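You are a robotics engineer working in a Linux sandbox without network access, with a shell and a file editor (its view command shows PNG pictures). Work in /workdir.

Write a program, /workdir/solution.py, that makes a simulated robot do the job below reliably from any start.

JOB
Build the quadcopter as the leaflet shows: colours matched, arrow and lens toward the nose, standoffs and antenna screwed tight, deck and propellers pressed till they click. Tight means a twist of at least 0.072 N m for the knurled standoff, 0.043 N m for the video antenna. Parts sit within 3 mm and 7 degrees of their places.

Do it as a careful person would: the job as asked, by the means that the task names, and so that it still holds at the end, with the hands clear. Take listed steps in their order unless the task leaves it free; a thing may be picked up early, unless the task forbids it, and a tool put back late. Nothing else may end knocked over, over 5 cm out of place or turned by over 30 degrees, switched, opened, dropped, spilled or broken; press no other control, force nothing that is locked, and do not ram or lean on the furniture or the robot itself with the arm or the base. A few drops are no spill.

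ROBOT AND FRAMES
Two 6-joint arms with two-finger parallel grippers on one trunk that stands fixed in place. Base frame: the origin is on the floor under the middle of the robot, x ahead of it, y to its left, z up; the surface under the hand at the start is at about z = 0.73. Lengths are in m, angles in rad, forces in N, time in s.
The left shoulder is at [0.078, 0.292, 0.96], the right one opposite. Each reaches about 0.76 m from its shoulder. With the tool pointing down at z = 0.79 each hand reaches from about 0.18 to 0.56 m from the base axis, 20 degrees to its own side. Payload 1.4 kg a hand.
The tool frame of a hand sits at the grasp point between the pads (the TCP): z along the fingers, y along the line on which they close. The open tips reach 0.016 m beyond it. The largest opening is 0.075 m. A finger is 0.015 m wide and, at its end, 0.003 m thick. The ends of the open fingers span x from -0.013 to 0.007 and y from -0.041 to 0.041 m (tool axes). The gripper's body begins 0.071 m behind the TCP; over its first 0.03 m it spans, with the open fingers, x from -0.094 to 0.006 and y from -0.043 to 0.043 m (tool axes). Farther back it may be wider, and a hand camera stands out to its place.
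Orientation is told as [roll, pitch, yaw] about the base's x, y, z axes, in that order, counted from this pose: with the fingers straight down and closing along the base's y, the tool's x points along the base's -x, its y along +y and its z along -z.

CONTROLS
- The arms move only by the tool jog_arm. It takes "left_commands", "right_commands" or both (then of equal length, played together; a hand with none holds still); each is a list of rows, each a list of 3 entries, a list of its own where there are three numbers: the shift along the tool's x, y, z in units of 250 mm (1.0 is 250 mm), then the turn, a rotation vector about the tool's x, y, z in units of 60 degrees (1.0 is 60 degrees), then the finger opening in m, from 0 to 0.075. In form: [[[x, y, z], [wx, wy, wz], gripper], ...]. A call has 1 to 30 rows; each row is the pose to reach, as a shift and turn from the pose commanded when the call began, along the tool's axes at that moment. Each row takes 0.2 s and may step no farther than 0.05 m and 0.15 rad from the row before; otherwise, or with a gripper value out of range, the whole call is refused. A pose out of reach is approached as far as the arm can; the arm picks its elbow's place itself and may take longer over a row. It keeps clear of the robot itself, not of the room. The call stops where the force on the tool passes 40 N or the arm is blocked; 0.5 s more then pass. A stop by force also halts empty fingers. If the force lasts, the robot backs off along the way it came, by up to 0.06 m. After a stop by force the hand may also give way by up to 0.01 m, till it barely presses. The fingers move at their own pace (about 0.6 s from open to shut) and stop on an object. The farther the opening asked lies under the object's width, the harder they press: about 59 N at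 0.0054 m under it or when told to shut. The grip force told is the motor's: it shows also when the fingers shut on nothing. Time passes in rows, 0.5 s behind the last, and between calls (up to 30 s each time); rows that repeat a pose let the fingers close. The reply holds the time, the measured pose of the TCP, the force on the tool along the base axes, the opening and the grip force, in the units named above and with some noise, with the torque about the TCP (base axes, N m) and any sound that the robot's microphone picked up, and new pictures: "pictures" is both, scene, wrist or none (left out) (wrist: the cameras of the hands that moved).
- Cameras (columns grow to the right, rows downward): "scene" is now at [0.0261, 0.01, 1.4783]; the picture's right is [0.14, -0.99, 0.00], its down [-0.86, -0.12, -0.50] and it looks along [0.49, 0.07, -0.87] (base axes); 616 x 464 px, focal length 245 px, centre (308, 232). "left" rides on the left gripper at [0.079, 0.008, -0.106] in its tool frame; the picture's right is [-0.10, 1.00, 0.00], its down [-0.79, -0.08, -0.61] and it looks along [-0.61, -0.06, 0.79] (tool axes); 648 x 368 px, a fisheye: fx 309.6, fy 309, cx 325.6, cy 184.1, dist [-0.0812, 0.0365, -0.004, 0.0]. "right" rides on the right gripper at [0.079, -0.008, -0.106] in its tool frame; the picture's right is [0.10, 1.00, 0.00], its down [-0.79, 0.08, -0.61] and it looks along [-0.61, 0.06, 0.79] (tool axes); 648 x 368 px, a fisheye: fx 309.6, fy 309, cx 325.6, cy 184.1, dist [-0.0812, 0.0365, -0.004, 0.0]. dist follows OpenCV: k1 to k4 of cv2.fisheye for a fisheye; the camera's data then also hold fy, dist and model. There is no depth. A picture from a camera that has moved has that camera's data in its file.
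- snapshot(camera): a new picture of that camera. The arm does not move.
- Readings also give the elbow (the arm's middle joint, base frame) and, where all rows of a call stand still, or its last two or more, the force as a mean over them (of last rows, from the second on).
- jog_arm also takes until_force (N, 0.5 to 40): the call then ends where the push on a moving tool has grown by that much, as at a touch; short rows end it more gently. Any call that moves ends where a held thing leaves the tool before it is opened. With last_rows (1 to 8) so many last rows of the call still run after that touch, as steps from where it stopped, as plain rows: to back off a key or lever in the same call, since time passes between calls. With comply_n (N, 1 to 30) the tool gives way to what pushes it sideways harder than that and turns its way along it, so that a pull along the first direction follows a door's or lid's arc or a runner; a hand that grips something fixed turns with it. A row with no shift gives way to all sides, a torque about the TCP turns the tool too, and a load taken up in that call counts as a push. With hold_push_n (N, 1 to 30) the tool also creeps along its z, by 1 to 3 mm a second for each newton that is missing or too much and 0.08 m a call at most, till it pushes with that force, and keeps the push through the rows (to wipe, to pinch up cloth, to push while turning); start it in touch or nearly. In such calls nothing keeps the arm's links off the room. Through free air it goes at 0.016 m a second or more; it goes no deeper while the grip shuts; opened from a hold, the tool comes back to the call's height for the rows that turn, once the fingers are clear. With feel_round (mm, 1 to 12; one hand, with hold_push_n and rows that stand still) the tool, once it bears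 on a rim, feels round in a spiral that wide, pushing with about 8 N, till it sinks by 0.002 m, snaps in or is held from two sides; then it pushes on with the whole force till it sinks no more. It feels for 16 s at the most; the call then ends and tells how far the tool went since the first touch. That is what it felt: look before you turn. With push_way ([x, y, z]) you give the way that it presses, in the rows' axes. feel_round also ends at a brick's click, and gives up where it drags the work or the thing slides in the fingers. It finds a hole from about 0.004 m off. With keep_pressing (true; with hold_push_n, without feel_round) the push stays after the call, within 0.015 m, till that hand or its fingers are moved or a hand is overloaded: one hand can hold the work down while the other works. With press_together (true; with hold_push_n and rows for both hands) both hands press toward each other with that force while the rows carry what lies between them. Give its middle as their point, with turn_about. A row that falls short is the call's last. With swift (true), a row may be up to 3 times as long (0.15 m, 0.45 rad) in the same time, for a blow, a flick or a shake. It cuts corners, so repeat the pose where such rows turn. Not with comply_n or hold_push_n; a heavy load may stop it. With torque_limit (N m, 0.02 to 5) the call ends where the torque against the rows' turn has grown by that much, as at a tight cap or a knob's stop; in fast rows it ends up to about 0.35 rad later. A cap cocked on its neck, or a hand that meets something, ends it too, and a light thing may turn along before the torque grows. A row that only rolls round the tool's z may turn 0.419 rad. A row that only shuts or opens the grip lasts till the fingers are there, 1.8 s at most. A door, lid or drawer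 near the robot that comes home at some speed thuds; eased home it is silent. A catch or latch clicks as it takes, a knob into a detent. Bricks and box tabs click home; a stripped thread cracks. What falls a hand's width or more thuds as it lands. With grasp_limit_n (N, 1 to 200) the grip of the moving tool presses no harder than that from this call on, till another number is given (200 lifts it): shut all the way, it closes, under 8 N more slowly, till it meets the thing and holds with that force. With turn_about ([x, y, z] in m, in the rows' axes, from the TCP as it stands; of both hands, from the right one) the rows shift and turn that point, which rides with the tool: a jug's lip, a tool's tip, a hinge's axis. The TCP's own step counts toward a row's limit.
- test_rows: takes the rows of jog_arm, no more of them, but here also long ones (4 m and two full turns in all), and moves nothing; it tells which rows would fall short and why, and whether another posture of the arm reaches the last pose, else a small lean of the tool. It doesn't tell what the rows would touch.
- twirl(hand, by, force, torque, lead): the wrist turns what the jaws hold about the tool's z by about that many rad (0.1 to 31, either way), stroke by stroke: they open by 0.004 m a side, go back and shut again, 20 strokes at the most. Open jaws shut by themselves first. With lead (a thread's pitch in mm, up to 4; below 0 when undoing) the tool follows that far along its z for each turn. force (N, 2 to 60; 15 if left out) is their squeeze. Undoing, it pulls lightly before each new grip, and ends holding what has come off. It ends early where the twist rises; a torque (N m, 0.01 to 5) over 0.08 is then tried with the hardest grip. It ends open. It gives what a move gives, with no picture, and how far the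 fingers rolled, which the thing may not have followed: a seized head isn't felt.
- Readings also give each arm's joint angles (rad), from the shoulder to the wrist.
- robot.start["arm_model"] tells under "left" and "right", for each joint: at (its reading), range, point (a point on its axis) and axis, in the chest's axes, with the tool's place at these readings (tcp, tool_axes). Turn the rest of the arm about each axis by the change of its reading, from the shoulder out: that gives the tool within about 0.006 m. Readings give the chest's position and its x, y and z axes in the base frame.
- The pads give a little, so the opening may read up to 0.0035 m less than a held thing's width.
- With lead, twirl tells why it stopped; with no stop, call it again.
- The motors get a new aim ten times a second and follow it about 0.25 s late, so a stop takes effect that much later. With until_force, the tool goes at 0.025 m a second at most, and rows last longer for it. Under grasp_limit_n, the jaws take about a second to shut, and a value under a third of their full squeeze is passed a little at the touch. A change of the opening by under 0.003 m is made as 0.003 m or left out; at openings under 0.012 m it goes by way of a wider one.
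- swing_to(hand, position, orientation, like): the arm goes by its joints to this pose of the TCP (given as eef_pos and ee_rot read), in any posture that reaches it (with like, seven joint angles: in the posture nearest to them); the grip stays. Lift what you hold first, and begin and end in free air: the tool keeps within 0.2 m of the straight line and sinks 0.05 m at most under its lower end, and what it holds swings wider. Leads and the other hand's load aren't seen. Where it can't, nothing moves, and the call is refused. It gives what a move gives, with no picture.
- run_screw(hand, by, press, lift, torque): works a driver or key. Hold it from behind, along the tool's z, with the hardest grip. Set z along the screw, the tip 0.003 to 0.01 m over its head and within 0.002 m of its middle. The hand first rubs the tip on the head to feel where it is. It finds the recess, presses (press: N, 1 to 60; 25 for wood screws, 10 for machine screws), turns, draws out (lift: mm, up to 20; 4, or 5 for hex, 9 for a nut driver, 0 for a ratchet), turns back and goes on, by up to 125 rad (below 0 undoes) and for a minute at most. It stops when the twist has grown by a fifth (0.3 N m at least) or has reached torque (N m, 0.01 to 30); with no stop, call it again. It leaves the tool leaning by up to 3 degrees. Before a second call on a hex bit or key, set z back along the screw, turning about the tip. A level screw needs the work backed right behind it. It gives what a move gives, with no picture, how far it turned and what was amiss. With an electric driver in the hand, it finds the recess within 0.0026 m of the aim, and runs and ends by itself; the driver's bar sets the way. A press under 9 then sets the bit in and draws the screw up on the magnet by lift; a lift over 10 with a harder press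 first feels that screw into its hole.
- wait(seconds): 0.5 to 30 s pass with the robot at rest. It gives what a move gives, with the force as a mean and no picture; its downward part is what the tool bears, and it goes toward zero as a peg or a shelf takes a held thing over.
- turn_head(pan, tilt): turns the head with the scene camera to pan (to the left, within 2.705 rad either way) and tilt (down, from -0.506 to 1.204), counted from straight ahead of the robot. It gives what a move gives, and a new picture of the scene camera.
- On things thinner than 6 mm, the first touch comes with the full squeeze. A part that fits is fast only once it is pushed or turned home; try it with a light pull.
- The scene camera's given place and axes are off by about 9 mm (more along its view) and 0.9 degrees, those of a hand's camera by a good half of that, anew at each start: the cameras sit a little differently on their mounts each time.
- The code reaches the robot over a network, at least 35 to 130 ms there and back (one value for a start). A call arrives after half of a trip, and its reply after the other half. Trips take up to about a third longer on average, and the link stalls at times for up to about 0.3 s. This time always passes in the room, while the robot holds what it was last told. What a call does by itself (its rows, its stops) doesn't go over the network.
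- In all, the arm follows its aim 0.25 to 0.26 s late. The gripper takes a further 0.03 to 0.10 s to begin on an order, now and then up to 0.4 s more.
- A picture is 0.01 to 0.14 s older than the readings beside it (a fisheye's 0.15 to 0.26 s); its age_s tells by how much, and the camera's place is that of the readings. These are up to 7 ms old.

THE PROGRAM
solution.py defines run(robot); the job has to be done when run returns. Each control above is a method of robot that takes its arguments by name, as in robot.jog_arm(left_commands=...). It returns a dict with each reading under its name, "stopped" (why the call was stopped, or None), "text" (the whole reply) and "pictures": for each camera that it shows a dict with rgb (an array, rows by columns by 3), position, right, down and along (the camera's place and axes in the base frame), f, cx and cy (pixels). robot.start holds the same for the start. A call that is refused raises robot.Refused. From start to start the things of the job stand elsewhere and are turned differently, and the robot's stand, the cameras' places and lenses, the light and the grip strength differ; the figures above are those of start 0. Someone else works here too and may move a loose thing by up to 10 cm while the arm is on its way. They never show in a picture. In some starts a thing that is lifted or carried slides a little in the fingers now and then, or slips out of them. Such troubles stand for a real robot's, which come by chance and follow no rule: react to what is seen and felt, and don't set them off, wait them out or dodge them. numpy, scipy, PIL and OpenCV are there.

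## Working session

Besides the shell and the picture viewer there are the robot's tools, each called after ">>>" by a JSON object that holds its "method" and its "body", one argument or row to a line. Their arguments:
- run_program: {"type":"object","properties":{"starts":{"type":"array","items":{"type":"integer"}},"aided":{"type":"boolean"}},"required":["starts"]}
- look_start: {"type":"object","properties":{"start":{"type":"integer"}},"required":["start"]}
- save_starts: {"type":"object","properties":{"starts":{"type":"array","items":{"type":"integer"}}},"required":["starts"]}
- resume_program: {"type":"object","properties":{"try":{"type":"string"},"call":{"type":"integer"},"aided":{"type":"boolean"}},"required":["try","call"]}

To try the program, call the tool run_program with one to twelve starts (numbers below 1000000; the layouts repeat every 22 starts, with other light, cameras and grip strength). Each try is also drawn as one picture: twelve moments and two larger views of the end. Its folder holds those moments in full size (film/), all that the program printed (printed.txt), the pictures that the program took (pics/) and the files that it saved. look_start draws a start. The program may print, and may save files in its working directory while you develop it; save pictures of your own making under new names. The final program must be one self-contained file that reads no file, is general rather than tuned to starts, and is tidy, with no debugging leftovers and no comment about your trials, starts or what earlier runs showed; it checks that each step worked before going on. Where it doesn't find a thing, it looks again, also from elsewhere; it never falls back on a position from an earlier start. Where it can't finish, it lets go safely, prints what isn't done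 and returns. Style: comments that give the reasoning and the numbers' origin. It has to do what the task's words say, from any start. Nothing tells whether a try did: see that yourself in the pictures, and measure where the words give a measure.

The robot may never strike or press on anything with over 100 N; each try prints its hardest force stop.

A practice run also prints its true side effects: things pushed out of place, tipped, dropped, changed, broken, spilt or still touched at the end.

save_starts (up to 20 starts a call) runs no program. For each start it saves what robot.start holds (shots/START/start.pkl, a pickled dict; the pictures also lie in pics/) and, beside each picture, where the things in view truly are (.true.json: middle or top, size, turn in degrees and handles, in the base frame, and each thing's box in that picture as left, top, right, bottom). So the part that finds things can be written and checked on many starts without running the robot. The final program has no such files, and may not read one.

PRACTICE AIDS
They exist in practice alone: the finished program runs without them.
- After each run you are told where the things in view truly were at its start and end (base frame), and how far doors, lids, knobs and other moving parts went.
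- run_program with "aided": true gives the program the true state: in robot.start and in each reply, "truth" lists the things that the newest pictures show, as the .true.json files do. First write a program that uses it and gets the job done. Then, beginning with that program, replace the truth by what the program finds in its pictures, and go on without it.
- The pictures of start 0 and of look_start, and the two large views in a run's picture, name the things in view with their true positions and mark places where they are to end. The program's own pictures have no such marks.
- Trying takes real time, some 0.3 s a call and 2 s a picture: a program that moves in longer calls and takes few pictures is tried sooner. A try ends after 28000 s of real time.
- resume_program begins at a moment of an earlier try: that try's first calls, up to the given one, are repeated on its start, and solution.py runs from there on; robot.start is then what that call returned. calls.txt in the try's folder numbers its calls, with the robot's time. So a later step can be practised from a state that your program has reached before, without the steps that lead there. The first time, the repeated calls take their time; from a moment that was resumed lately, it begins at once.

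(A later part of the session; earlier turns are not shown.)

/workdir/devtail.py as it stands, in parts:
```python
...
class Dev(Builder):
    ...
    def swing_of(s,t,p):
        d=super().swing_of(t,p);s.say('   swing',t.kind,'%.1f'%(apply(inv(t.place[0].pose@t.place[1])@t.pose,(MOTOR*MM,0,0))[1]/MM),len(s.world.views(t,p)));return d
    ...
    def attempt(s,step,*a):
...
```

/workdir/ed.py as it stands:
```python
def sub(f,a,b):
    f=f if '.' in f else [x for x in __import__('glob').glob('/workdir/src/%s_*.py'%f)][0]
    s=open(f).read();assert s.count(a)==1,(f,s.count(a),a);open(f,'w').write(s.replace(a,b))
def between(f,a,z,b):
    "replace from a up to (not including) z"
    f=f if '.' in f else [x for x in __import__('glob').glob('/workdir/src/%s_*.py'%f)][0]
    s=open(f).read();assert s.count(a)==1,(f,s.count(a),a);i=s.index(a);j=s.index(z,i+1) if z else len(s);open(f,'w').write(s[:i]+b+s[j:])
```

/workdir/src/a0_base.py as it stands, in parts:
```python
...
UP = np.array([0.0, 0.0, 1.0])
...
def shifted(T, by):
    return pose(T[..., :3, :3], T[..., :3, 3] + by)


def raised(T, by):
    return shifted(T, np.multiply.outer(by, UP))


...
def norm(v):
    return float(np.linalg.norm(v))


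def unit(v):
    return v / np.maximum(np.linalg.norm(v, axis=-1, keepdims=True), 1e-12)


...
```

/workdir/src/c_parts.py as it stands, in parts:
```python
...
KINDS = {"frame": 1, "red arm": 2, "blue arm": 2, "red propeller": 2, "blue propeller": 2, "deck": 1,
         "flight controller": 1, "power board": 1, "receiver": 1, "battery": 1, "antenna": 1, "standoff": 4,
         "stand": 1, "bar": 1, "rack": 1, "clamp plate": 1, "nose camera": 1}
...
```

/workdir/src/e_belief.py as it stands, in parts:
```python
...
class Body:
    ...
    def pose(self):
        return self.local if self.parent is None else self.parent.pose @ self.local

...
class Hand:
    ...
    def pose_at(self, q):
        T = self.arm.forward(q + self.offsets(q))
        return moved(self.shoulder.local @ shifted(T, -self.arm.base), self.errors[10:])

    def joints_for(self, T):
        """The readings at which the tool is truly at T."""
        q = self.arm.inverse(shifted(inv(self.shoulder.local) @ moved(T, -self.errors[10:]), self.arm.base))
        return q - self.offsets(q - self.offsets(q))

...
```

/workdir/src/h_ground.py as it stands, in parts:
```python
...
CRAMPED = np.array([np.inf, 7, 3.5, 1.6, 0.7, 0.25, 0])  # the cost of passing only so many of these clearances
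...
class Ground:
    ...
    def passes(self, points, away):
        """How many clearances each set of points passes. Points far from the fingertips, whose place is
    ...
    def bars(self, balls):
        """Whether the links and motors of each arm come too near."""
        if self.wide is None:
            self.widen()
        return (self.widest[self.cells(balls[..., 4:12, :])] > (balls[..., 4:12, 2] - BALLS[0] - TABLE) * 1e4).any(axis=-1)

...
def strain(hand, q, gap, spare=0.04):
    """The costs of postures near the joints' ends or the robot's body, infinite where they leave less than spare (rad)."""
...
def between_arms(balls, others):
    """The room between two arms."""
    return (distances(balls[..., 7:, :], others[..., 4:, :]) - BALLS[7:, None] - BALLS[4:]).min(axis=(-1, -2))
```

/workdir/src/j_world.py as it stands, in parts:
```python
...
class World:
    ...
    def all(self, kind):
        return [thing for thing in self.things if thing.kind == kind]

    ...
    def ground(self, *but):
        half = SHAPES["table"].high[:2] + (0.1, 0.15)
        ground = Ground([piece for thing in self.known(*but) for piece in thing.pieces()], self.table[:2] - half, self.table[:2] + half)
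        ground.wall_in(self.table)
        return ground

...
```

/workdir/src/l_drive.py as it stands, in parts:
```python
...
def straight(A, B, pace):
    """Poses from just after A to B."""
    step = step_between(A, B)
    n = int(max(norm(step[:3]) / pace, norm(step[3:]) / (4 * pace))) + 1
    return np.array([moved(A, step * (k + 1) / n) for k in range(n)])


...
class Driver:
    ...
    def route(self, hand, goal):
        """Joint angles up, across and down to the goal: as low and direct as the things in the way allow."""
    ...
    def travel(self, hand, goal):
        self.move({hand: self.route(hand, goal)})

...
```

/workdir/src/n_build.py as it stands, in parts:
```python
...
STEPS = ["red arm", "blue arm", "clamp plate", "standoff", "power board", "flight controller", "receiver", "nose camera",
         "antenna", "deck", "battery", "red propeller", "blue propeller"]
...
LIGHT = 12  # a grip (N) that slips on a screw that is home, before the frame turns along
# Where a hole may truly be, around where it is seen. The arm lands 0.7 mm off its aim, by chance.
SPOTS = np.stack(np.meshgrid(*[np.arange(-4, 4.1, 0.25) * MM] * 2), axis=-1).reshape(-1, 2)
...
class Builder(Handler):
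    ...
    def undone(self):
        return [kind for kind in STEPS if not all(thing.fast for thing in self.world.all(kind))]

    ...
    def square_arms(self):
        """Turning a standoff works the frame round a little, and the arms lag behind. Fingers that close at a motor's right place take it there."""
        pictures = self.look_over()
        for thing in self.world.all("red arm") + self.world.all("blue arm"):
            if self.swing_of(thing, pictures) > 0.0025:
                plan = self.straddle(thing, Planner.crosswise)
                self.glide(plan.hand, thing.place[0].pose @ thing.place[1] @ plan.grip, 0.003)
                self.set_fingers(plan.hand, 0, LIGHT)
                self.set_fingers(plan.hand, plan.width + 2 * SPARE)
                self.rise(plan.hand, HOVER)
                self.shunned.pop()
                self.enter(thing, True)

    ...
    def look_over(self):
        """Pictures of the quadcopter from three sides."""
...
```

```bash
cd /workdir && cat src/d_arm.py src/h_ground.py routes.py devtail.py
```

```text
# ---------------------------------------------------------------------------
# The arms. Links and joint ranges are those of robot.start["arm_model"].
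# ---------------------------------------------------------------------------

JOINT_LOW = np.array([-2.583, -1.536, 0.035, -1.536, 0.035, -2.059])
JOINT_HIGH = np.array([3.019, 2.059, 3.054, 1.536, 3.107, 2.059])
LINKS = np.array([(0.02, 0, 0), (0, 0, 0.264), (-0.06, 0, 0.245), (0, 0, 0.074), (0.044, 0, 0.1663)])
# The weights (N) that each joint bears: of the elbow, the two parts of the wrist, and the hand.
WEIGHTS = np.triu(np.ones((6, 4)), -1)[[0, 1, 2, 3, 4, 4]] * (12.3, 4.9, 3.9, 6.9)
# How far a joint trails its aim while it moves (rad): its friction over its stiffness (N m/rad). The shoulder's
# friction grows with its load (rad for each N m). A joint sticks and slips, so a step finer than FINEST does more harm than good.
TRAIL = np.array([0.0028, 0.0056, 0.006, 0.0044, 0.0055, 0.005])
TRAIL_BY_LOAD = np.array([0, 0.0009, 0, 0, 0, 0])
STIFFNESS = np.array([80, 80, 80, 10, 10, 10])
FINEST = np.array([0.0012, 0.0008, 0.001, 0.0015, 0.0025, 0.003])
# The robot doesn't tell its aim. That drifts a little with each move, and after a stop it is only roughly known.
DRIFT, LOST = spread(0.3, 0.3, 0.03, 0.03), spread(4, 4, 0.5, 0.5)
WIDEST = 0.075
FULL = 200  # as a limit to the grip's force, this lifts it
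DOWN = np.diag([-1.0, 1.0, -1.0])  # the tool's axes with the fingers straight down
BALLS = np.r_[np.full(12, 0.042), 0.072, 0.042, 0.042]  # radii
# The robot refuses poses at which it would meet itself. By test_rows, it takes its open hand as these balls (place in
# the tool's axes, and radius), and its trunk ends in a shelf with this front, underside and top. That is true to 4 mm.
HAND_BALLS = np.array([(83, 0, -127, 25), (-45, 0, -115, 53)] + [
    (x, side * y, z, r) for side in (1, -1) for x, y, z, r in ((-86, 55, -62, 19), (-2, 38, 0, 20), (-2, 52, -56, 22), (-36, 28, -59, 46))]) * MM
SHELF = (0.156, 0.796, 0.857)


class Arm:
    """The kinematics of one arm, its readings, and what it was last told."""

    def __init__(self, name, reply):
        self.name = name
        self.side = 1 if name == "right" else -1
        self.base = np.array([0.06, -0.3 * self.side, 0.96])
        self.parked = np.array([-0.1 if name == "right" else -0.5, 0.1, 1.7, 1.25, np.pi / 2, 0])
        self.read(reply)
        self.aim, self.opening, self.limit = self.q.copy(), min(self.gap, WIDEST), FULL
        self.doubt, self.step = LOST, np.zeros(6)  # the aim's covariance, and the joints' last step if it was a free one
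        self.wary = 0.0  # more room to keep from the robot's own body, after it has refused a pose

    def chain(self, q):
        """Points on the six joint axes, the axes, and the tool's pose."""
        A = rot_z(self.side * q[..., 0])
        p = self.base + A @ LINKS[0]
        points, axes = [self.base + 0 * p], [self.side * A[..., 2]]
        for k in (1, 2, 3):
            points.append(p)
            axes.append(A[..., 1])
            A = A @ rot_y(q[..., k])
            p = p + A @ LINKS[k]
        B = A @ rot_x(self.side * (q[..., 4] - np.pi / 2)) @ rot_z(self.side * q[..., 5])
        axes += [self.side * A[..., 0], self.side * B[..., 2]]
        return np.stack(points + [p, p], axis=-2), np.stack(axes, axis=-2), pose(B, p + B @ LINKS[4])

    def forward(self, q):
        return self.chain(q)[2]

    def jacobian(self, q, point):
        points, axes, _ = self.chain(q)
        return np.vstack([np.cross(axes, point - points).T, axes.T])

    def loads(self, q):
        """Roughly, the torques of the arm's weight, taken to sit at the elbow, the wrist and the hand."""
        points, axes, T = self.chain(q)
        masses = np.concatenate([points[..., 2:5, :], (T @ (-0.03, 0, -0.1, 1))[..., None, :3]], axis=-2)
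        moments = WEIGHTS @ masses - WEIGHTS.sum(axis=1)[:, None] * points
        return moments[..., 0] * axes[..., 1] - moments[..., 1] * axes[..., 0]

    def balls(self, q):
        """The middles of balls that cover the arm from the shoulder to the wrist, then the palm, the camera and the fingers."""
        points, axes, T = self.chain(q)
        shoulder, elbow, fourth, wrist = (points[..., k, :] for k in (1, 2, 3, 4))
        links = [a + (b - a) * k / 4 for a, b in ((shoulder, elbow), (elbow, fourth)) for k in range(4)]
        hand = [(T @ (x, 0, z, 1))[..., :3] for x, z in ((-0.044, -0.085), (0.07, -0.113), (-0.01, -0.02))]
        return np.stack([shoulder - 0.06 * UP] + links + [fourth, wrist, wrist - 0.063 * self.side * axes[..., 4, :]] + hand, axis=-2)

    def clearance(self, q, gap):
        """The room between the hand and the robot's own upper arm and trunk."""
        T, links = self.forward(q), self.balls(q)
        at = HAND_BALLS[:, :3] @ T[..., :3, :3].swapaxes(-1, -2) + T[..., None, :3, 3]
        at += np.sign(HAND_BALLS[:, 1:2]) * (T[..., :3, 1] * (np.maximum(np.asarray(gap)[..., None], 0.04) - WIDEST) / 2)[..., None, :]
        x, _, z = np.moveaxis(np.concatenate([at, links[..., 9:12, :]], axis=-2), -1, 0)
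        shelf = np.hypot(np.maximum(x - SHELF[0], 0), z - np.clip(z, *SHELF[1:]))
        own = distances(links[..., :8, :], at).min(axis=-2) - BALLS[0] - HAND_BALLS[:, 3]
        return np.minimum(own.min(axis=-1), (shelf - np.r_[HAND_BALLS[:, 3], BALLS[9:12]]).min(axis=-1))

    def trail(self, q):
        return TRAIL + TRAIL_BY_LOAD * np.abs(self.loads(q))

    def bend(self, q, point, force):
        """How far past its place each joint is aimed for a push straight down at that point of the tool: by its share
        of the push over its stiffness. So the soft wrist doesn't tip what it holds or push it sideways."""
        points, axes, T = self.chain(q)
        levers = (T @ np.r_[point, 1])[..., None, :3] - points
        return force * (levers[..., 0] * axes[..., 1] - levers[..., 1] * axes[..., 0]) / STIFFNESS

    def inverse(self, T):
        """The elbow-up joint angles for a tool pose; out of reach, the elbow is straight."""
        wrist = T[..., :3, 3] - T[..., :3, :3] @ LINKS[4] - self.base
        heading = np.arctan2(wrist[..., 1], wrist[..., 0])
        M = rot_z(-heading) @ T[..., :3, :3]
        pitch = np.arctan2(M[..., 0, 2], M[..., 2, 2]) % (2 * np.pi)
        out = np.hypot(wrist[..., 0], wrist[..., 1]) - LINKS[0, 0] - LINKS[3, 2] * np.sin(pitch)
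        up = wrist[..., 2] - LINKS[3, 2] * np.cos(pitch)
        a, b = LINKS[1, 2], np.hypot(LINKS[2, 0], LINKS[2, 2])
        bend = np.arccos(np.clip((out * out + up * up - a * a - b * b) / (2 * a * b), -1, 1))
        shoulder = np.arctan2(out, up) - np.arctan2(b * np.sin(bend), a + b * np.cos(bend))
        elbow = bend + np.arctan2(-LINKS[2, 0], LINKS[2, 2])
        return np.stack([self.side * heading, shoulder, elbow, pitch - shoulder - elbow,
                         np.pi / 2 - self.side * np.arcsin(np.clip(M[..., 1, 2], -1, 1)),
                         self.side * np.arctan2(M[..., 1, 0], M[..., 1, 1])], axis=-1)

    def read(self, reply):
        """The joints read in steps of 1.5 mrad; the TCP's place, given to 0.1 mm, refines them."""
        q = np.delete(reply[self.name + "_joint angles"], 2)
        p = self.forward(q)[:3, 3]
        J = self.jacobian(q, p)[:3]
        miss = np.array(reply[self.name + "_eef_pos"]) - p
        self.q = q + J.T @ np.linalg.solve(J @ J.T + np.eye(3) * 0.1 ** 2, miss)
        self.gap = reply[self.name + "_finger_gap"]
        self.squeeze = reply[self.name + "_finger_force"]
        self.force = np.array(reply.get(self.name + "_mean force") or reply[self.name + "_ft_force"])
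        self.torque = np.array(reply[self.name + "_wrist_torque"])

    def aims_along(self, path):
        """Aims that draw each joint along the path against its friction; one that is there is left alone."""
        aims, aim, at = [], self.q, self.q
        for q, trail in zip(path, self.trail(np.array(path))):
            moves = np.abs(q - at) > FINEST
            aim = np.where(moves, q + np.sign(q - at) * trail, aim)
            at = np.where(moves, q, at)
            aims.append(aim)
        return aims

    def learn(self):
        """In free air the aim lies just ahead of each joint's last step, give or take 2.5 mrad and 0.6 mm."""
        trail, moved_on = self.trail(self.q), np.abs(self.step) > 0.003
        miss = np.where(moved_on, self.q + np.sign(self.step) * trail, np.clip(self.aim, self.q - 1.5 * trail, self.q + 1.5 * trail)) - self.aim
        if np.abs(miss).max() > 0.02 and norm(self.force) < 6:  # far more than friction explains
            self.doubt = 25 * LOST
        G = np.linalg.inv(self.jacobian(self.q, self.forward(self.q)[:3, 3]))
        H = G * (miss != 0)[:, None]
        gain = self.doubt @ H.T @ np.linalg.inv(H @ (self.doubt + spread(0.6, 0.6, 0, 0)) @ H.T + np.eye(6) * 0.0025 ** 2)
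        self.aim, self.doubt, self.step = self.aim + G @ gain @ miss, self.doubt - gain @ H @ self.doubt, np.zeros(6)

    def fill(self, aims):
        """The aims with more between them, so that no row passes 0.05 m or 0.15 rad."""
        rows, last = [], self.aim
        for aim in np.clip(aims, JOINT_LOW + 0.01, JOINT_HIGH - 0.01):
            for n in range(1, 200):
                between = np.linspace(last, aim, n + 1)
                poses = self.forward(between)
                steps = np.array([step_between(A, B) for A, B in zip(poses, poses[1:])]).reshape(-1, 2, 3)
                if (np.linalg.norm(steps, axis=2) < (0.048, 0.144)).all():
                    break
            rows += list(between[1:])
            last = aim
        return rows

    def rows(self, aims, opening):
        poses = inv(self.forward(self.aim)) @ self.forward(np.array(aims))
        return [[(T[:3, 3] / 0.25).tolist(), (vector_of(T[:3, :3]) / (60 * DEG)).tolist(), float(opening)]
                for T in poses]


# ---------------------------------------------------------------------------
# Room for the hands. The table is a map of heights, so a hand that clears it at
# the bottom of its way also clears it all the way straight down and up.
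# ---------------------------------------------------------------------------

def hand_skin():
    """Points on the hand with the side of their finger (or 0) and their distance from the tips, sparser with that."""
    body = [box(-94, 7, -44, 44, -101, -61, ""), rod(-44, 0, 30, -140, -101, ""), box(0, 70, -12, 12, -123, -107, ""),
            turned(box(-16, 16, -25, 25, -16, 16, ""), rot_y(-38 * DEG), (84, 0, -113))]
    random, found = np.random.default_rng(0), []
    for side, solids in ((1, finger_solids(1)), (-1, finger_solids(-1)), (0, body)):
        shape = Shape([(points, "finger") for points, _ in solids])
        faces = np.vstack([points[ConvexHull(points).simplices] for points, _ in solids]) * MM
        points = np.vstack([shape.corners, shape.points, *(random.dirichlet(np.ones(3), 60) @ faces)])
        while len(points):
            away = norm(points[0] - (0, 0, 0.016))
            found.append((*points[0], side, away))
            points = points[np.linalg.norm(points - points[0], axis=1) > 0.0017 + 0.11 * away]
    return np.array(found)


SKIN = hand_skin()
CLEARANCES = np.array([0.8, 1.6, 2.6, 4, 6, 9, 13, 18, 24]) * MM
CRAMPED = np.array([np.inf, 7, 3.5, 1.6, 0.7, 0.25, 0])  # the cost of passing only so many of these clearances


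def disc(radius):
    x = np.arange(-int(radius), int(radius) + 1)
    return (np.hypot(x, x[:, None]) <= radius).astype(np.uint8)


class Ground:
    """Heights over the table in tenths of a mm, on cells of 1 mm."""

    def __init__(self, pieces, low, high):
        self.low = np.array(low, float)
        self.top = np.zeros(np.rint((high - self.low) / MM).astype(int), np.uint16)
        self.wide = None
        for shape, T in pieces:
            corners = apply(T, shape.corners)[:, :2]
            a, b = self.cells(corners.min(axis=0)), np.add(self.cells(corners.max(axis=0)), 1)
            x, y = np.meshgrid(*[self.low[k] + np.arange(a[k], b[k]) * MM for k in (0, 1)], indexing="ij")
            self.fill((slice(a[0], b[0]), slice(a[1], b[1])), heights(shape, T, x, y)[0])

    def cells(self, points):
        return tuple(np.clip(((points[..., k] - float(self.low[k])) * 1000 + 0.5).astype(np.int32), 0, self.top.shape[k] - 1) for k in (0, 1))

    def fill(self, where, z):
        self.top[where] = np.maximum(self.top[where], (z - TABLE) * 1e4)

    def wall_in(self, table):
        """A wall may stand 15 mm from the table's right edge, and as near its left one a bench, 45 mm higher, with things on it."""
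        half = SHAPES["table"].high[1]
        self.fill(np.s_[:, :self.cells(table - half - 0.012)[1]], 2.0)
        for beyond, height in ((0.01, 0.048), (0.06, 0.08), (0.13, 0.15)):
            self.fill(np.s_[:, self.cells(table + half + beyond)[1]:], TABLE + height)

    def widen(self):
        """The map widened by each clearance, and raised by a part of it."""
        layers, top, done = [], self.top, 0
        for r in CLEARANCES / MM:
            top = cv2.dilate(self.top, disc(r + 0.3)) if r < 5 else cv2.dilate(top, disc(r - done))
            layers.append(top + (top > 0) * np.uint16(4 * r))
            done = r
        self.wide = np.array(layers).ravel()
        self.widest = cv2.dilate(self.top, np.ones((2 * int(BALLS[0] / MM) + 13,) * 2, np.uint8))

    def passes(self, points, away):
        """How many clearances each set of points passes. Points far from the fingertips, whose place is
        less sure, begin at a wider one."""
        if self.wide is None:
            self.widen()
        i, j = self.cells(points)
        index = i * self.top.shape[1] + j + (np.digitize(away, (0.022, 0.045, 0.075)) * self.top.size).astype(np.int32)
        z = (points[..., 2] - TABLE) * 1e4
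        passed, left = np.zeros(len(points), int), np.arange(len(points))
        for k in range(len(CRAMPED) - 1, 0, -1):
            clear = (self.wide.take(index[left] + (k - 1) * self.top.size) <= z[left]).all(axis=1)
            passed[left[clear]], left = k, left[~clear]
        return passed

    def cramp(self, poses, gaps):
        """The cost of the hand's lack of room at each pose."""
        cost = np.zeros(len(poses))
        for k in range(0, len(poses), 500):
            T, gap = poses[k:k + 500].astype(np.float32), np.broadcast_to(gaps, len(poses))[k:k + 500]
            points = np.c_[SKIN[:, :3], np.ones(len(SKIN)), SKIN[:, 3]].astype(np.float32) @ np.concatenate(
                [T[:, :3].transpose(0, 2, 1), (T[:, :3, 1] * gap[:, None] / 2)[:, None].astype(np.float32)], axis=1)
            points[..., 2] -= 0.03 * np.maximum(SKIN[:, 4] - 0.01, 0)
            lowest = points[..., 2].min(axis=1) - TABLE
            cost[k:k + 500] = np.inf
            above = np.flatnonzero(lowest > 0)
            cost[k + above] = CRAMPED[self.passes(points[above], SKIN[:, 4])] + 0.8 * np.exp(-lowest[above] / 0.0015)
        return cost

    def bars(self, balls):
        """Whether the links and motors of each arm come too near."""
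        if self.wide is None:
            self.widen()
        return (self.widest[self.cells(balls[..., 4:12, :])] > (balls[..., 4:12, 2] - BALLS[0] - TABLE) * 1e4).any(axis=-1)

    def room(self, reserved=None, table=None):
        """From each cell to the nearest that isn't bare, or is within 10 mm of the reserved points or the table's rim."""
        taken = np.zeros(self.top.shape, np.uint8)
        if table is not None:
            half = SHAPES["table"].high
            (x0, y0), (x1, y1) = self.cells(table - half), self.cells(table + half)
            taken[:] = 1
            taken[x0:x1, y0:y1] = 0
        if reserved is not None:
            taken[self.cells(reserved)] = 1
        return cv2.distanceTransform(((self.top == 0) & (cv2.dilate(taken, disc(10)) == 0)).astype(np.uint8), cv2.DIST_L2, 3) * MM


def joint_bounds(q):
    """The elbow is kept from straightening and folding, and the fourth joint from where it sticks."""
    low, high = JOINT_LOW + 0 * q, JOINT_HIGH + 0 * q
    low[..., 2], high[..., 2], high[..., 3] = 0.42, 2.54, np.clip(1.34 + 0.3 * (q[..., 2] - 0.8), 1.34, 1.46)
    return low, high


def strain(hand, q, gap, spare=0.04):
    """The costs of postures near the joints' ends or the robot's body, infinite where they leave less than spare (rad)."""
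    low, high = joint_bounds(q)
    margin = np.minimum(q - low, high - q) - spare
    cost, i = np.full(len(q), np.inf), np.flatnonzero(margin.min(axis=1) > 0)
    apart = hand.arm.clearance(q[i], np.broadcast_to(gap, len(q))[i]) - 0.008 - spare / 10 - hand.arm.wary
    cost[i] = 1.5 * (np.maximum(1 - margin[i] / 0.25, 0) ** 2).sum(axis=1) + np.where(apart < 0, np.inf, 1.5 * np.maximum(1 - apart / 0.03, 0) ** 2)
    return cost


def between_arms(balls, others):
    """The room between two arms."""
    return (distances(balls[..., 7:, :], others[..., 4:, :]) - BALLS[7:, None] - BALLS[4:]).min(axis=(-1, -2))
# travels in logged runs: clearance of the rows that were sent, and of the present router's path
exec(open('lb.py').read())
def depth(W,hand,path,gap,ground):
    q=np.vstack([np.linspace(a,b,5,endpoint=False) for a,b in zip(path,path[1:])]);T=hand.pose_at(q)
    pts=SKIN[:,:3]+np.outer(SKIN[:,3],(0,gap/2,0))
    if hand.held: pts=np.vstack([pts,apply(hand.held.local,hand.held.shape.points[::5])])
    far=(np.linalg.norm(T[:,:2,3]-T[0,:2,3],axis=1)>.01)&(np.linalg.norm(T[:,:2,3]-T[-1,:2,3],axis=1)>.01)
    if not far.any(): return -99,None
    T=T[far];P=pts@T[:,:3,:3].transpose(0,2,1)+T[:,None,:3,3]
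    if ground.wide is None: ground.widen()
    top=ground.wide.reshape(9,*ground.top.shape)[4]
    d=top[ground.cells(P)]*1e-4+TABLE-P[...,2];i=np.unravel_index(d.argmax(),d.shape);return min(d.max()/MM,99),P[i]
tot=bad=bad2=0;cpu=0;lens=[]
for r in sys.argv[1:]:
    L=Log(r);D=Driver.__new__(Driver);D.world=L.W;D.hands=L.W.hands
    for n,c in L.C.items():
        if n<35 or c[0]!='jog_arm' or not isinstance(c[2],dict) or c[2]['stopped']: continue
        names=[k[:-9] for k in c[1] if k.endswith('commands')]
        prev=max(k for k in L.C if k<n and L.C[k][0]!='snapshot' and isinstance(L.C[k][2],dict));nm=names[0]
        if len(names)>1 or norm(np.subtract(c[2][nm+'_eef_pos'],L.C[prev][2][nm+'_eef_pos'])[:2])<.06 or len(c[1][nm+'_commands'])==30 or len(L.C[prev][1].get(nm+'_commands',[]))==30: continue
        if min(c[2][nm+'_eef_pos'][2],L.C[prev][2][nm+'_eef_pos'][2])<.765: continue
        W=L.at(n-1);hand=W.hands[nm=='right']
        for h in W.hands: h.arm.read(L.C[prev][2]);h.stand(h.arm.q,h.arm.gap)
        op=c[1][nm+'_commands'][-1][2];hand.arm.opening=op
        for h in W.hands:
            if h.held and (h is not hand or op>0): h.held.found=False;h.held=None
        T0=hand.arm.forward(hand.q);path=[hand.q]+[hand.arm.inverse(T0@pose(rot_of(np.array(x[1])*60*DEG),np.array(x[0])*.25)) for x in c[1][nm+'_commands']]
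        gap=max(op,hand.gap);g=W.ground(hand.held);d,P=depth(W,hand,path,gap,g)
        t0=time.time();new=D.route(hand,hand.pose_at(Arm(nm,c[2]).q));cpu+=time.time()-t0
        d2,P2=depth(W,hand,[hand.q,*new],gap,g);st=np.isinf(strain(hand,new,gap,-.02)).sum()
        tot+=1;bad+=d>0;bad2+=d2>0;lens.append((len(path)-2,len(hand.arm.fill(new))))
        if d>0 or d2>0 or st: print(r,n,nm,hand.held.kind if hand.held else '-','old %.0f'%d,fmt(P,MM,0),'new %.0f'%d2,fmt(P2,MM,0) if d2>0 else '','strained',st,flush=True)
print('routes',tot,'old hits',bad,'new hits',bad2,'cpu %.2f'%(cpu/tot),'rows',np.mean(lens,axis=0))


import pickle, time, traceback
KEEP=('clicked','fast','turned','missed','hints','stud','local','errors','found','quality','built','white','q','gap','width')
def state(W):
    B=W.belief.bodies;ix=lambda b:None if b is None else B.index(b)
    return (W.belief.P.astype(np.float32),[{**{k:v for k,v in vars(b).items() if k in KEEP},'_p':ix(getattr(b,'parent',None)),'_h':ix(getattr(b,'held',None)),'_pl':(ix(b.place[0]),b.place[1]) if getattr(b,'place',None) else None} for b in B],W.table,W.site,
            [{k:v for k,v in vars(h.arm).items()} for h in W.hands])
def set_state(W,st):
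    B=W.belief.bodies;W.belief.P=st[0].astype(float);W.table,W.site=st[2:4]
    for b,v in zip(B,st[1]):
        v=dict(v);p=v.pop('_p');h=v.pop('_h',None);pl=v.pop('_pl',None);vars(b).update(v)
        if pl: b.place=(B[pl[0]],pl[1])
        if hasattr(b,'parent'): b.parent=None if p is None else B[p]
        if hasattr(b,'held'): b.held=None if h is None else B[h]
    for h,a in zip(W.hands,st[4] if len(st)>4 else []): vars(h.arm).update(a)
    for h in W.hands: h.correct(0)
class Recorder:
    def __init__(s, robot, n=0):
        s.robot=robot; s.start=robot.start; s.Refused=robot.Refused; s.n=n; s.clock=0
        s.f=open('calls.pkl','wb'); s.put('start',{},robot.start)
    def put(s,name,kw,r):
        if isinstance(r,dict):
            s.clock=r.get('clock',s.clock)
            r=dict(r); r['pictures']={c:{**p,'rgb':cv2.imencode('.png',p['rgb'])[1]} for c,p in r.get('pictures',{}).items()}
        pickle.dump((name,kw,r,time.time(),time.process_time(),s.n),s.f); s.f.flush()
    def __getattr__(s,name):
        def call(**kw):
            s.n+=1
            try: r=getattr(s.robot,name)(**kw)
            except s.Refused as e: s.put(name,kw,str(e)); raise
            s.put(name,kw,r); return r
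        return call
def fmt(v,k=1,d=1): return '['+' '.join('%.*f'%(d,x) for x in np.ravel(v)/k)+']'
def fstep(d): return fmt(d[:3],MM)+fmt(d[3:],DEG)
class Dev(Builder):
    def __init__(s,robot,resume=None):
        s.lf=open('log.txt','w');s.sf=open('states.pkl','wb')
        super().__init__(Recorder(robot,resume[0] if resume else 0))
        if resume: set_state(s.world,resume[2]);s.note(robot.start)
        fit=s.world.fit
        def logged(body,picture,*a):
            T=inv(picture.hand.pose)@body.pose;f=fit(body,picture,*a);picture.recall()
            if s.loud: s.say('    fit',getattr(body,'kind','fingers'),'q%.2f n%d'%(f.quality,f.count),'SHIFT'*bool(f.shifted),fstep(step_between(T,inv(picture.hand.pose)@body.pose)))
            return f
        s.world.fit=logged;s.loud=bool(resume)
    def say(s,*a): print(s.robot.n,'%.0f'%s.robot.clock,*a,file=s.lf,flush=True)
    def keep(s,label): pickle.dump((s.robot.n,label,state(s.world)),s.sf);s.sf.flush()
    def note(s,reply):
        if reply.get('stopped'): s.say('  STOP',reply['stopped'][:130])
        if reply.get('heard'): s.say('  SOUND',reply['heard'])
        if 'out of reach' in reply.get('text',''): s.say('  OUT OF REACH')
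        return super().note(reply)
    def look(s,hand):
        s.present();s.keep('look '+hand.name);s.say('  look',hand.name,'gap %.1f'%(hand.gap/MM),'F',fmt(hand.arm.force));return super().look(hand)
    def set_up(s):
        super().set_up();s.loud=True;s.say('found',', '.join('%s %.2f'%(t.kind,t.quality) for t in s.world.things if t.quality<.62))
    def grasp(s,thing,weigh):
        s.keep('pick '+thing.kind)
        def w(p):
            plan=weigh(p)
            if plan.hand: s.say(' plan',thing.kind,fmt(thing.middle,MM,0),plan.hand.name,'lean %.0f cost %.1f'%(np.degrees(np.arccos(-(thing.pose@plan.grip)[2,2])),plan.cost),'to',plan.number,fmt(plan.goal[:3,3],MM,0),'pad',fmt(apply(plan.grip,PAD_MIDDLE),MM),'w %.0f'%(plan.width/MM))
            return plan
        plan=super().grasp(thing,w);s.say(' gripped, gap %.1f of %.1f'%(plan.hand.gap/MM,plan.width/MM));s.keep('picked '+thing.kind);return plan
    def rake(s,hand,thing,grip,by):
        p=thing.middle;T=thing.pose@grip;s.say(' SLIDE',thing.kind,fmt(p,MM,0),'by',fmt(by,MM,0),hand.name,'lean %.0f roll %.0f'%(np.degrees(np.arccos(-T[2,2])),np.degrees(np.arcsin(T[2,1]))))
        super().rake(hand,thing,grip,by);s.say(' slid',fmt(thing.middle-p,MM,0))
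    def push_along(s,hand,poses,force,**o):
        r=super().push_along(hand,poses,force,**o);s.say('   pushed',force,'F',fmt(hand.arm.force),'M',fmt(hand.arm.torque,1,2),'miss',fstep(step_between(poses[-1],hand.pose)),'gap %.1f'%(hand.gap/MM),'turned %.1f'%s.task.turned if s.task else '');return r
    def lean_on(s,hand,force,q=None):
        p=hand.pose[:3,3];r=super().lean_on(hand,force,q);s.say('   leant',force,'F',fmt(hand.arm.force),'moved',fmt(hand.pose[:3,3]-p,MM));return r
    def inspect(s,hand,bearer):
        p=super().inspect(hand,bearer)
        if hand.held and hand.held.place: b,pl=hand.held.place;s.say('   off seat',fstep(step_between(b.pose@pl,hand.held.pose)))
        else: s.say('   frame at',fmt(s.world.frame.pose[:3,3],MM),'%.1f'%(yaw_of(s.world.frame.pose)/DEG))
        return p
    def offset(s,thing,bearer,place):
        d=super().offset(thing,bearer,place)
        if s.robot.n!=getattr(s,'_n',0): s._n=s.robot.n;s.say('   at',fmt(d,MM),'lead %.1f'%SEATS[thing.kind][2],'F',fmt(thing.parent.arm.force))
        return d
    def lower(s,hand,bearer,place):
        ok=super().lower(hand,bearer,place);s.say('   lowered',ok);return ok
    def descend(s,hand,T,*a):
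        n=s.robot.n;z=super().descend(hand,T,*a);s.say('   descended',s.robot.n-n,fmt(hand.pose[:3,3]-T[:3,3],MM),'F',fmt(hand.arm.force));return z
    def swing_of(s,t,p):
        d=super().swing_of(t,p);s.say('   swing',t.kind,'%.1f'%(apply(inv(t.place[0].pose@t.place[1])@t.pose,(MOTOR*MM,0,0))[1]/MM),len(s.world.views(t,p)));return d
    def sits(s,t,bearer,place):
        m=pose(None,t.shape.middle);ok=super().sits(t,bearer,place);s.say('   sits',ok,fstep(step_between(bearer.pose@place@m,t.pose@m)));return ok
    def look_at(s,at): s.say(' look_at',fmt(at,MM,0));s.loud=False;super().look_at(at);s.loud=True;s.missing()
    def look_everywhere(s,*a): s.say(' look_everywhere');s.keep('everywhere');s.loud=False;super().look_everywhere(*a);s.loud=True;s.missing()
    def missing(s): s.say(' missing',[t.kind for t in s.world.things if not t.found]);s.keep('reviewed')
    def attempt(s,step,*a):
        label=a[0] if a and isinstance(a[0],str) else step.__name__
        s.keep('step '+label);s.say('STEP',label,'cpu %.0f'%time.process_time())
        try: s.recover();step(*a)
        except Exception as e:
            s.troubled=True;s.fails=getattr(s,'fails',0)+1
            if isinstance(e,Trouble): s.say('TROUBLE',e);print(s.robot.n,str(e)[:50],end=' | ')
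            else: s.say('CRASH',traceback.format_exc());print(s.robot.n,'CRASH',repr(e)[:60],end=' | ')
            return False
        for h in s.hands: h.arm.wary=0.0
        return True
    def build(s):
        undone=[]
        for kind in STEPS:
            left=lambda:not all(t.fast for t in s.world.all(kind));n=getattr(s,'fails',0)
            while left() and getattr(s,'fails',0)<min(n+6+2*KINDS[kind],25): s.attempt(s.advance,kind)
            if left(): undone.append(kind);s.task=None
        return not undone
def resume_state(run,n):
    f=open('/workdir/runs/%s/states.pkl'%run,'rb');out=None
    while True:
        try: c=pickle.load(f)
        except EOFError: return out
        if c[0]==n: out=c
```

```bash
cd /workdir && cat src/a0_base.py && grep -n "def joints_for" -A22 src/*.py && grep -n "def pose_at" -A8 src/*.py && sed -n 1,45p src/k_plan.py
```

```text
import re
from contextlib import suppress
from functools import cached_property, lru_cache, partial

import cv2
import numpy as np
from scipy.linalg import block_diag
from scipy.spatial import ConvexHull
from scipy.spatial.transform import Rotation

MM = 1e-3
DEG = np.pi / 180
UP = np.array([0.0, 0.0, 1.0])


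# ---------------------------------------------------------------------------
# Poses are 4 x 4 matrices, in metres. Most functions also take stacks of them.
# ---------------------------------------------------------------------------

def rot(axis, a):
    R, i, j = np.zeros(np.shape(a) + (3, 3)), (axis + 1) % 3, (axis + 2) % 3
    R[..., axis, axis] = 1
    R[..., i, i] = R[..., j, j] = np.cos(a)
    R[..., j, i], R[..., i, j] = np.sin(a), -np.sin(a)
    return R


rot_x, rot_y, rot_z = (partial(rot, axis) for axis in range(3))


def rot_of(vector):
    return cv2.Rodrigues(np.asarray(vector, float))[0]


def vector_of(R):
    return Rotation.from_matrix(R).as_rotvec()


def pose(R=None, p=(0, 0, 0)):
    R = np.eye(3) if R is None else R
    T = np.zeros(np.broadcast_shapes(R.shape[:-2], np.shape(p)[:-1]) + (4, 4))
    T[..., :3, :3], T[..., :3, 3], T[..., 3, 3] = R, p, 1
    return T


def inv(T):
    return pose(T[:3, :3].T, -T[:3, :3].T @ T[:3, 3])


def apply(T, points):
    return np.asarray(points, float) @ T[:3, :3].T + T[:3, 3]


def shifted(T, by):
    return pose(T[..., :3, :3], T[..., :3, 3] + by)


def raised(T, by):
    return shifted(T, np.multiply.outer(by, UP))


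def moved(T, step):
    """T shifted by step[:3] and turned about its own origin by step[3:]."""
    return pose(rot_of(step[3:]) @ T[..., :3, :3], T[..., :3, 3] + step[:3])


def step_between(A, B):
    """The step that moved() needs to get from A to B."""
    return np.r_[B[:3, 3] - A[:3, 3], vector_of(B[:3, :3] @ A[:3, :3].T)]


def spread(xy, z, tilt, yaw):
    """A pose's covariance from standard deviations in mm and degrees."""
    return np.diag(np.array([xy * MM, xy * MM, z * MM, tilt * DEG, tilt * DEG, yaw * DEG]) ** 2)


def norm(v):
    return float(np.linalg.norm(v))


def unit(v):
    return v / np.maximum(np.linalg.norm(v, axis=-1, keepdims=True), 1e-12)


def distances(A, B):
    """From each of the points A to each of the points B."""
    return np.sqrt(sum((A[..., :, None, k] - B[..., None, :, k]) ** 2 for k in range(A.shape[-1])))


def wrap(a):
    return (a + np.pi) % (2 * np.pi) - np.pi


def yaw_of(T):
    return np.arctan2(T[1, 0] - T[0, 1], T[0, 0] + T[1, 1])


def angle_between(a, b):
    return float(np.arctan2(norm(np.cross(a, b)), np.dot(a, b)))


def swing(a, b):
    """The least rotation that takes the direction a to b."""
    return rot_of(unit(np.cross(a, b)) * angle_between(a, b))
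src/e_belief.py:162:    def joints_for(self, T):
src/e_belief.py-163-        """The readings at which the tool is truly at T."""
src/e_belief.py-164-        q = self.arm.inverse(shifted(inv(self.shoulder.local) @ moved(T, -self.errors[10:]), self.arm.base))
src/e_belief.py-165-        return q - self.offsets(q - self.offsets(q))
src/e_belief.py-166-
src/e_belief.py-167-    def motion(self, point):
src/e_belief.py-168-        H, slack = self.shoulder.motion(point), self.slack(self.q)
src/e_belief.py-169-        H[:, self.index] = np.c_[self.arm.jacobian(self.q + slack @ self.errors[:10], point) @ slack,
src/e_belief.py-170-                                 lever(point - self.pose[:3, 3])]
src/e_belief.py-171-        return H
src/e_belief.py-172-
src/e_belief.py-173-    def stand(self, q, gap):
src/e_belief.py-174-        travel = norm(q - self.q)
src/e_belief.py-175-        self.q, self.gap = q, gap
src/e_belief.py-176-        keep = np.exp(-travel / 3 - (travel / 0.6) ** 2)
src/e_belief.py-177-        sway = slice(self.index.stop - 6, self.index.stop)
src/e_belief.py-178-        self.belief.P[sway] *= keep
src/e_belief.py-179-        self.belief.P[:, sway] *= keep
src/e_belief.py-180-        self.belief.P[sway, sway] += (1 - keep ** 2) * self.SWAY
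src/e_belief.py-181-        self.correct(np.r_[np.zeros(10), (keep - 1) * self.errors[10:]])
src/e_belief.py-182-
src/e_belief.py-183-    def pieces(self):
src/e_belief.py-184-        fingers = [(shape, self.pose @ pose(None, (0, side * self.gap / 2, 0))) for shape, side in zip(FINGERS, (1, -1))]
src/e_belief.py:158:    def pose_at(self, q):
src/e_belief.py-159-        T = self.arm.forward(q + self.offsets(q))
src/e_belief.py-160-        return moved(self.shoulder.local @ shifted(T, -self.arm.base), self.errors[10:])
src/e_belief.py-161-
src/e_belief.py-162-    def joints_for(self, T):
src/e_belief.py-163-        """The readings at which the tool is truly at T."""
src/e_belief.py-164-        q = self.arm.inverse(shifted(inv(self.shoulder.local) @ moved(T, -self.errors[10:]), self.arm.base))
src/e_belief.py-165-        return q - self.offsets(q - self.offsets(q))
src/e_belief.py-166-


# ---------------------------------------------------------------------------
# Plans: which hand and grip, where to set a thing down in between, where to build.
# ---------------------------------------------------------------------------

HOVER = 0.045  # a hand looks from this far above where it is to go
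RELEASE = 0.0016  # between a finger and the thing that it lets go


def leaning(poses):
    """The cost of a hand's lean, and of one finger standing lower than the other."""
    lean, roll = np.arccos(np.clip(-poses[..., 2, 2], -1, 1)), np.arcsin(np.minimum(np.abs(poses[..., 2, 1]), 1))
    cost = (np.maximum(lean - 10 * DEG, 0) / (30 * DEG)) ** 2 + (roll / (16 * DEG)) ** 2
    return np.where((lean < 64 * DEG) & (roll < 40 * DEG), cost, np.inf)


def posture(world, ground, hand, tools, gaps, push=0):
    """The cost of the arm's posture at each tool pose and above it, with the other arm parked. For a push (N)
    the arm is aimed well past its place, and the robot must allow that posture too."""
    q, other, gaps = hand.joints_for(tools), world.other(hand).arm, np.broadcast_to(gaps, len(tools))
    cost = strain(hand, q, gaps)
    i = np.flatnonzero(np.isfinite(cost))
    balls = hand.arm.balls(q[i])
    cost[i] = np.maximum(cost[i], strain(hand, hand.joints_for(raised(tools[i], HOVER)), gaps[i]))
    if push:
        cost[i] += np.minimum(strain(hand, q[i] + hand.arm.bend(q[i], PAD_MIDDLE, push), gaps[i], -0.05), 10) / 2
    cost[i[ground.bars(balls) | (between_arms(balls, other.balls(other.parked)) < 0.01)]] = np.inf
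    return cost


def best_few(costs, count):
    i = np.argsort(costs)[:count]
    return i[np.isfinite(costs[i])]


def footprint():
    """Points all over the frame with its arms on, and where the fingers will hold these."""
    arms = [(r, w) for r in range(45, 141, 12) for w in (-8, 8)] + [(MOTOR, 15), (MOTOR, -15), (58, 18), (58, -18)]
    body = [(x, y) for x in (-18, 0, 18) for y in range(-88, 80, 11)] + [(x, y) for x in (-36, 36) for y in (-24, -8, 8, 24)]
    flat = np.vstack([body] + [np.array(arms) @ rot_z(a)[:2, :2].T for a in DIAGONALS])
    return np.c_[flat, np.zeros(len(flat))] * MM


FOOTPRINT = footprint()
```

```bash
cd /workdir && cp -r src src_bak11 && cat > e1.py <<'EOF'
from ed import *
between('l',"        haven, low, routes = hand.arm.base","    def travel(self",'''        haven, low, routes = hand.arm.base + (0.31, 0.1 * hand.arm.side, 0), min(hand.pose[2, 3], goal[2, 3]), []

        def lifted(poses, height):
            """The joint angles for the poses when raised to that height, or as far toward it as the joints allow."""
            lifts = np.outer(np.linspace(1, 0, 6), np.maximum(height - poses[:, 2, 3], 0))
            q = hand.joints_for(raised(poses, lifts).reshape(-1, 4, 4))
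            fits = np.isfinite(strain(hand, q, gap, -0.02)).reshape(lifts.shape) | (lifts == 0)
            return q.reshape(*lifts.shape, 6)[fits.argmax(axis=0), np.arange(len(poses))]

        for rise in (0, 0.03, 0.06, 0.1, 0.15):
            for pull in (0, 0.07, 0.18):
                legs = []
                for T in (hand.pose, goal):
                    up = hand.pose_at(lifted(T[None], low + rise)[0])
                    inward = (haven - up[:3, 3]) * (1, 1, 0)
                    pulled = straight(up, shifted(up, unit(inward) * min(pull, norm(inward))), 0.04)
                    legs.append(np.vstack([hand.joints_for(np.concatenate([T[None], straight(T, up, 0.03)])), lifted(pulled, low + rise)]))
                a, b = legs[0][-1], legs[1][-1]
                across = hand.pose_at(np.linspace(a, b, int(max(np.abs(b - a).max() / 0.13, norm(b[:3] - a[:3]) / 0.11)) + 2))
                path = np.vstack([legs[0][1:], lifted(across, low + rise), legs[1][::-1]])
                poses, balls = hand.pose_at(np.vstack([path, (path[1:] + path[:-1]) / 2])), hand.arm.balls(path)
                skin = points @ poses[:, :3, :3].transpose(0, 2, 1) + poses[:, None, :3, 3] - 0.012 * UP
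                cramp = np.minimum(CRAMPED[ground.passes(skin, np.ones(len(points)))] / 2, 40)
                trouble = 30 * ground.bars(balls) + np.minimum(strain(hand, path, gap, -0.02) / 2, 60) + 60 * (between_arms(balls, others) < 0)
                routes.append((cramp.sum() + trouble.sum() + 0.1 * len(path) + 10 * rise, path))
        return min(routes, key=lambda route: route[0])[1]

''')
EOF
./py e1.py && ./mk && time ./py routes.py 022_127 022_125 021_117 021_119
```

```text
022_127 638 left power board old 3 [419 40 790] new -38  strained 0
022_127 935 left - old 14 [310 83 809] new -54  strained 0
022_125 1099 left blue propeller old 21 [366 103 802] new -56  strained 0
021_117 970 left red propeller old 22 [475 164 801] new -56  strained 0
021_119 834 right antenna old 2 [370 45 790] new -36  strained 0
021_119 1031 left - old 4 [498 17 786] new -38  strained 0
routes 248 old hits 6 new hits 0 cpu 0.31 rows [19.19 19.39]
real	1m55.920s
user	1m54.251s
sys	0m1.536s
```

```bash
cd /workdir && cat > e1.py <<'EOF'
from ed import *
sub('n','''        for kind in STEPS:
            for _ in range(6 + 5 * KINDS[kind]):''','''        for kind in STEPS:
            if kind == "red propeller" and kind in self.undone():  # all screwing is done, and the motors are still free
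                self.attempt(self.square_arms)
            for _ in range(6 + 5 * KINDS[kind]):''')
sub('n','''            if self.swing_of(thing, pictures) > 0.0025:''','''            if self.swing_of(thing, pictures) > ASKEW:''')
sub('n','''# Where a hole may truly be''','''ASKEW = 0.003  # a motor this far to the side puts the middle of its arm half as far off, which is half of what the task allows
# Where a hole may truly be''')
sub('devtail.py','''            left=lambda:not all(t.fast for t in s.world.all(kind));n=getattr(s,'fails',0)
''','''            left=lambda:not all(t.fast for t in s.world.all(kind));n=getattr(s,'fails',0)
            if kind=='red propeller' and left(): s.attempt(s.square_arms);s.attempt(s.check_arms)
''')
sub('devtail.py','''    def sits(s''','''    def check_arms(s):
        p=s.look_over()
        for t in s.world.all('red arm')+s.world.all('blue arm'): s.swing_of(t,p)
    def sits(s''')
EOF
./py e1.py && cat ex.py && cat mock.py | head -80 && cat exq.py && cat armplay.py
```

```text
Builder=Dev
# kinematic mock: perfect knowledge, no pictures; checks planning on surveyed layouts
exec(open('boot.py').read())
class Fake:
    class Refused(Exception): pass
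    def __init__(s):
        s.start=pickle.load(open('shots/0/start.pkl','rb'));s.arms={n:Arm(n,s.start) for n in('left','right')};s.t=0;s.calls=0;s.pics=0
        for a in s.arms.values(): a.gap=.075
    def reply(s):
        r={'stopped':None,'text':'','pictures':{},'clock':s.t}
        for n,a in s.arms.items():
            r.update({n+'_joint angles':np.insert(a.q,2,0),n+'_eef_pos':a.forward(a.q)[:3,3],n+'_finger_gap':a.gap,n+'_finger_force':0,n+'_ft_force':[0,0,0],n+'_wrist_torque':[0,0,0]})
        return r
    def wait(s,seconds): s.t+=seconds;s.calls+=1;return s.reply()
    def jog_arm(s,**kw):
        s.calls+=1
        for n,a in s.arms.items():
            rows=kw.get(n+'_commands')
            if not rows: continue
            T0=a.forward(a.aim);last=T0
            for p,w,g in rows:
                T=T0@pose(rot_of(np.array(w)*60*DEG),np.array(p)*.25);d=step_between(last,T);assert norm(d[:3])<.05 and norm(d[3:])<.15;last=T
                a.aim=a.inverse(T);tr=a.trail(a.q);a.q=np.clip(a.q,a.aim-tr,a.aim+tr)
                assert (a.q>JOINT_LOW).all() and (a.q<JOINT_HIGH).all(),a.q
                s.check(n,a)
            a.gap=g if g>0 else s.width-.001;s.t+=.2*len(rows)+.5
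        return s.reply()
    def check(s,n,a):
        h=s.B.hands[n=='right']
        if s.B.task and s.B.task.built and not s.B.task.fast and s.B.task.kind in SCREWED and a.gap<.02: return
        T=h.pose_at(a.q);key=(h.held,tuple(np.round(t.pose[:2,3],3).tobytes() for t in s.B.world.known(h.held)))
        if getattr(s,'key',None)!=key: s.key=key;s.ground=s.B.world.ground(h.held)
        P=apply(T,SKIN[:,:3]+np.outer(SKIN[:,3],(0,max(a.gap,h.arm.opening,.005)/2+.001,0)));c=s.ground.cells(P);d=(s.ground.top[c]*1e-4+TABLE-P[:,2])
        if d.max()>.004: s.hits.append((round(d.max()*1000),P[d.argmax()].round(2).tolist()))
class Mock(Builder):
    def look(s,hand): s.robot.pics+=1;s.present()
    def sight(s,*a): return True
    def find(s,*a): pass
    def sits(s,*a): return True
    def rake(s,hand,thing,grip,by): s.log.append('rake%.0f'%(norm(by)*1000));super().rake(hand,thing,grip,by);thing.found=True
    def best_stroke(s,thing,gap): r=super().best_stroke(thing,gap);s.log.append('%s%.1f'%(r[0].name[0].upper(),r[2]));s.robot.width=PINCHES[thing.kind][0][2]*MM;return r
    def bend(s,*a): return np.zeros(6)
    def twist(s,hand,thing,by,force,**o): r=super().twist(hand,thing,by,force,**o);r['stopped']=bool(o);return r
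    def check_hold(s,*a): pass
    def press(s,hand): hand.held.clicked=True
    def grasp(s,thing,weigh):
        def w(p):
            plan=weigh(p);s.robot.width=plan.width
            if plan.hand: s.log.append('%s%.0f/%.0f%s'%(plan.hand.name[0],np.degrees(np.arccos(-(thing.pose@plan.grip)[2,2])),plan.cost,'' if plan.number is not None else '>'))
            return plan
        return super().grasp(thing,w)
if __name__=='__main__':
  World.observe=lambda *a:None;World.follow=lambda *a:1
  for st in map(int,sys.argv[1:]):
    R=Fake();B=R.B=Mock(R);set_state(B.world,pickle.load(open(f'v/w{st}.pkl','rb')));B.present();W=B.world;t0=time.time();out=[]
    for k,T,lean in truth(st):
        t=next((t for t in W.all(k) if not t.found),None)
        if t and len(W.all(k))==1: t.put(None,T,STILL);t.found=True
    for step in ['frame']+[k for k in STEPS for _ in range(KINDS[k])]:
        B.log=[];R.hits=[]
        try:
            if step=='frame': B.place_frame();B.log.append('site %s %.0f'%(W.site[:2,3],yaw_of(W.site)/DEG))
            elif any(t.found and not t.built for t in W.all(step)): B.advance(step)
        except Trouble as e:
            B.log.append('TROUBLE '+str(e));B.task=None
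            for h in B.hands:
                if h.held: B.let_go(h)
        out.append(step.split()[-1][:5]+':'+' '.join(B.log)+(' HIT%s'%(max(R.hits),) if R.hits else ''))
    print(st,'cpu',round(time.time()-t0),'robot',round(R.t),R.calls,R.pics,' | '.join(out),flush=True)
def run(robot):
    B=Dev(robot,resume_state('022_start125',329));W=B.world
    t=B.task=[t for t in W.all('standoff') if t.built][0];h=W.hands[1]
    arms=W.all('red arm')+W.all('blue arm')
    def report(label):
        p=B.look_over();print(label,'%.1f'%(yaw_of(W.frame.pose)/DEG),fmt(W.frame.pose[:2,3],MM),end=' ')
        for a in arms:
            B.swing_of(a,p);print('%.1f'%(apply(inv(a.place[0].pose@a.place[1])@a.pose,(MOTOR*MM,0,0))[1]/MM),end=' ')
        print()
    B.rise(h,HOVER)
    report('before')
    B.attempt(B.square_arms);report('squared')
    B.attempt(B.screw,t);report('tight')
    for a in arms[:1]+arms[2:3]:
        plan=B.straddle(a,Planner.crosswise)
        B.glide(plan.hand,a.place[0].pose@a.place[1]@pose(None,(0,0.005,0))@plan.grip,0.003,free=False)
        B.set_fingers(plan.hand,0,LIGHT);print('F',fmt(plan.hand.arm.force));B.set_fingers(plan.hand,plan.width+2*SPARE);B.rise(plan.hand,HOVER)
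        report('pushed %d'%arms.index(a))
exec(open('lb.py').read())
def devs(W,p):
    out={}
    b=W.belief.save()
    if W.observe(W.frame,p,spread(2,0,0,2)).quality<.45: return out
    for t in W.all('red arm')+W.all('blue arm'):
        if not t.built: continue
        k=int(round((yaw_of(inv(W.frame.pose)@t.pose)%(2*np.pi)-np.pi/4)/(np.pi/2)))%4
        uv=p.project(apply(t.pose,np.array([[MOTOR,0,39],[78,0,20]])*MM)[None])
        if not p.lens.shows(uv).all() or not sample(p.free(),uv,cv2.INTER_NEAREST).all(): continue
        seat=W.frame.pose@pose(rot_z(DIAGONALS[k]))
        piv=apply(seat,(0.03,0,0));A=lever(seat[:3,3]-piv)
        t.put(W.frame,seat,A@spread(.2,.1,.1,3)@A.T)
        f=W.observe(t,p)
        if f.quality>.5:
            L=inv(pose(rot_z(DIAGONALS[k])))@inv(W.frame.pose)@t.pose
            out[k]=(apply(L,(MOTOR*MM,0,0))[1]/MM,apply(L,(0.0766,0,0))[1]/MM,yaw_of(L)/DEG)
    return out
if __name__=='__main__':
  for r in sys.argv[2:]:
    L=Log(r);looks=L.looks();steps=[(x[0],x[1]) for x in L.S if x[1].startswith('step')]
    if sys.argv[1]=='end': looks=looks[-3:]
    acc={}
    for n in looks:
        st=[s for s in steps if s[0]<=n][-1]
        if sys.argv[1]!='end' and 'arm' in st[1] and st==steps[1]: continue
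        W,h,p=L.look(n)
        if norm(h.pose[:2,3]-W.frame.pose[:2,3])>.25: continue
        for k,v in devs(W,p).items(): acc.setdefault(st,{}).setdefault(k,[]).append(v)
    for st,d in acc.items():
        print(r,st[0],st[1][5:].ljust(18),' | '.join('%5.1f mm %4.1f deg (%d)'%(*np.median(d[k],axis=0)[1:],len(d[k])) if k in d else ' '*21 for k in range(4)),flush=True)
```

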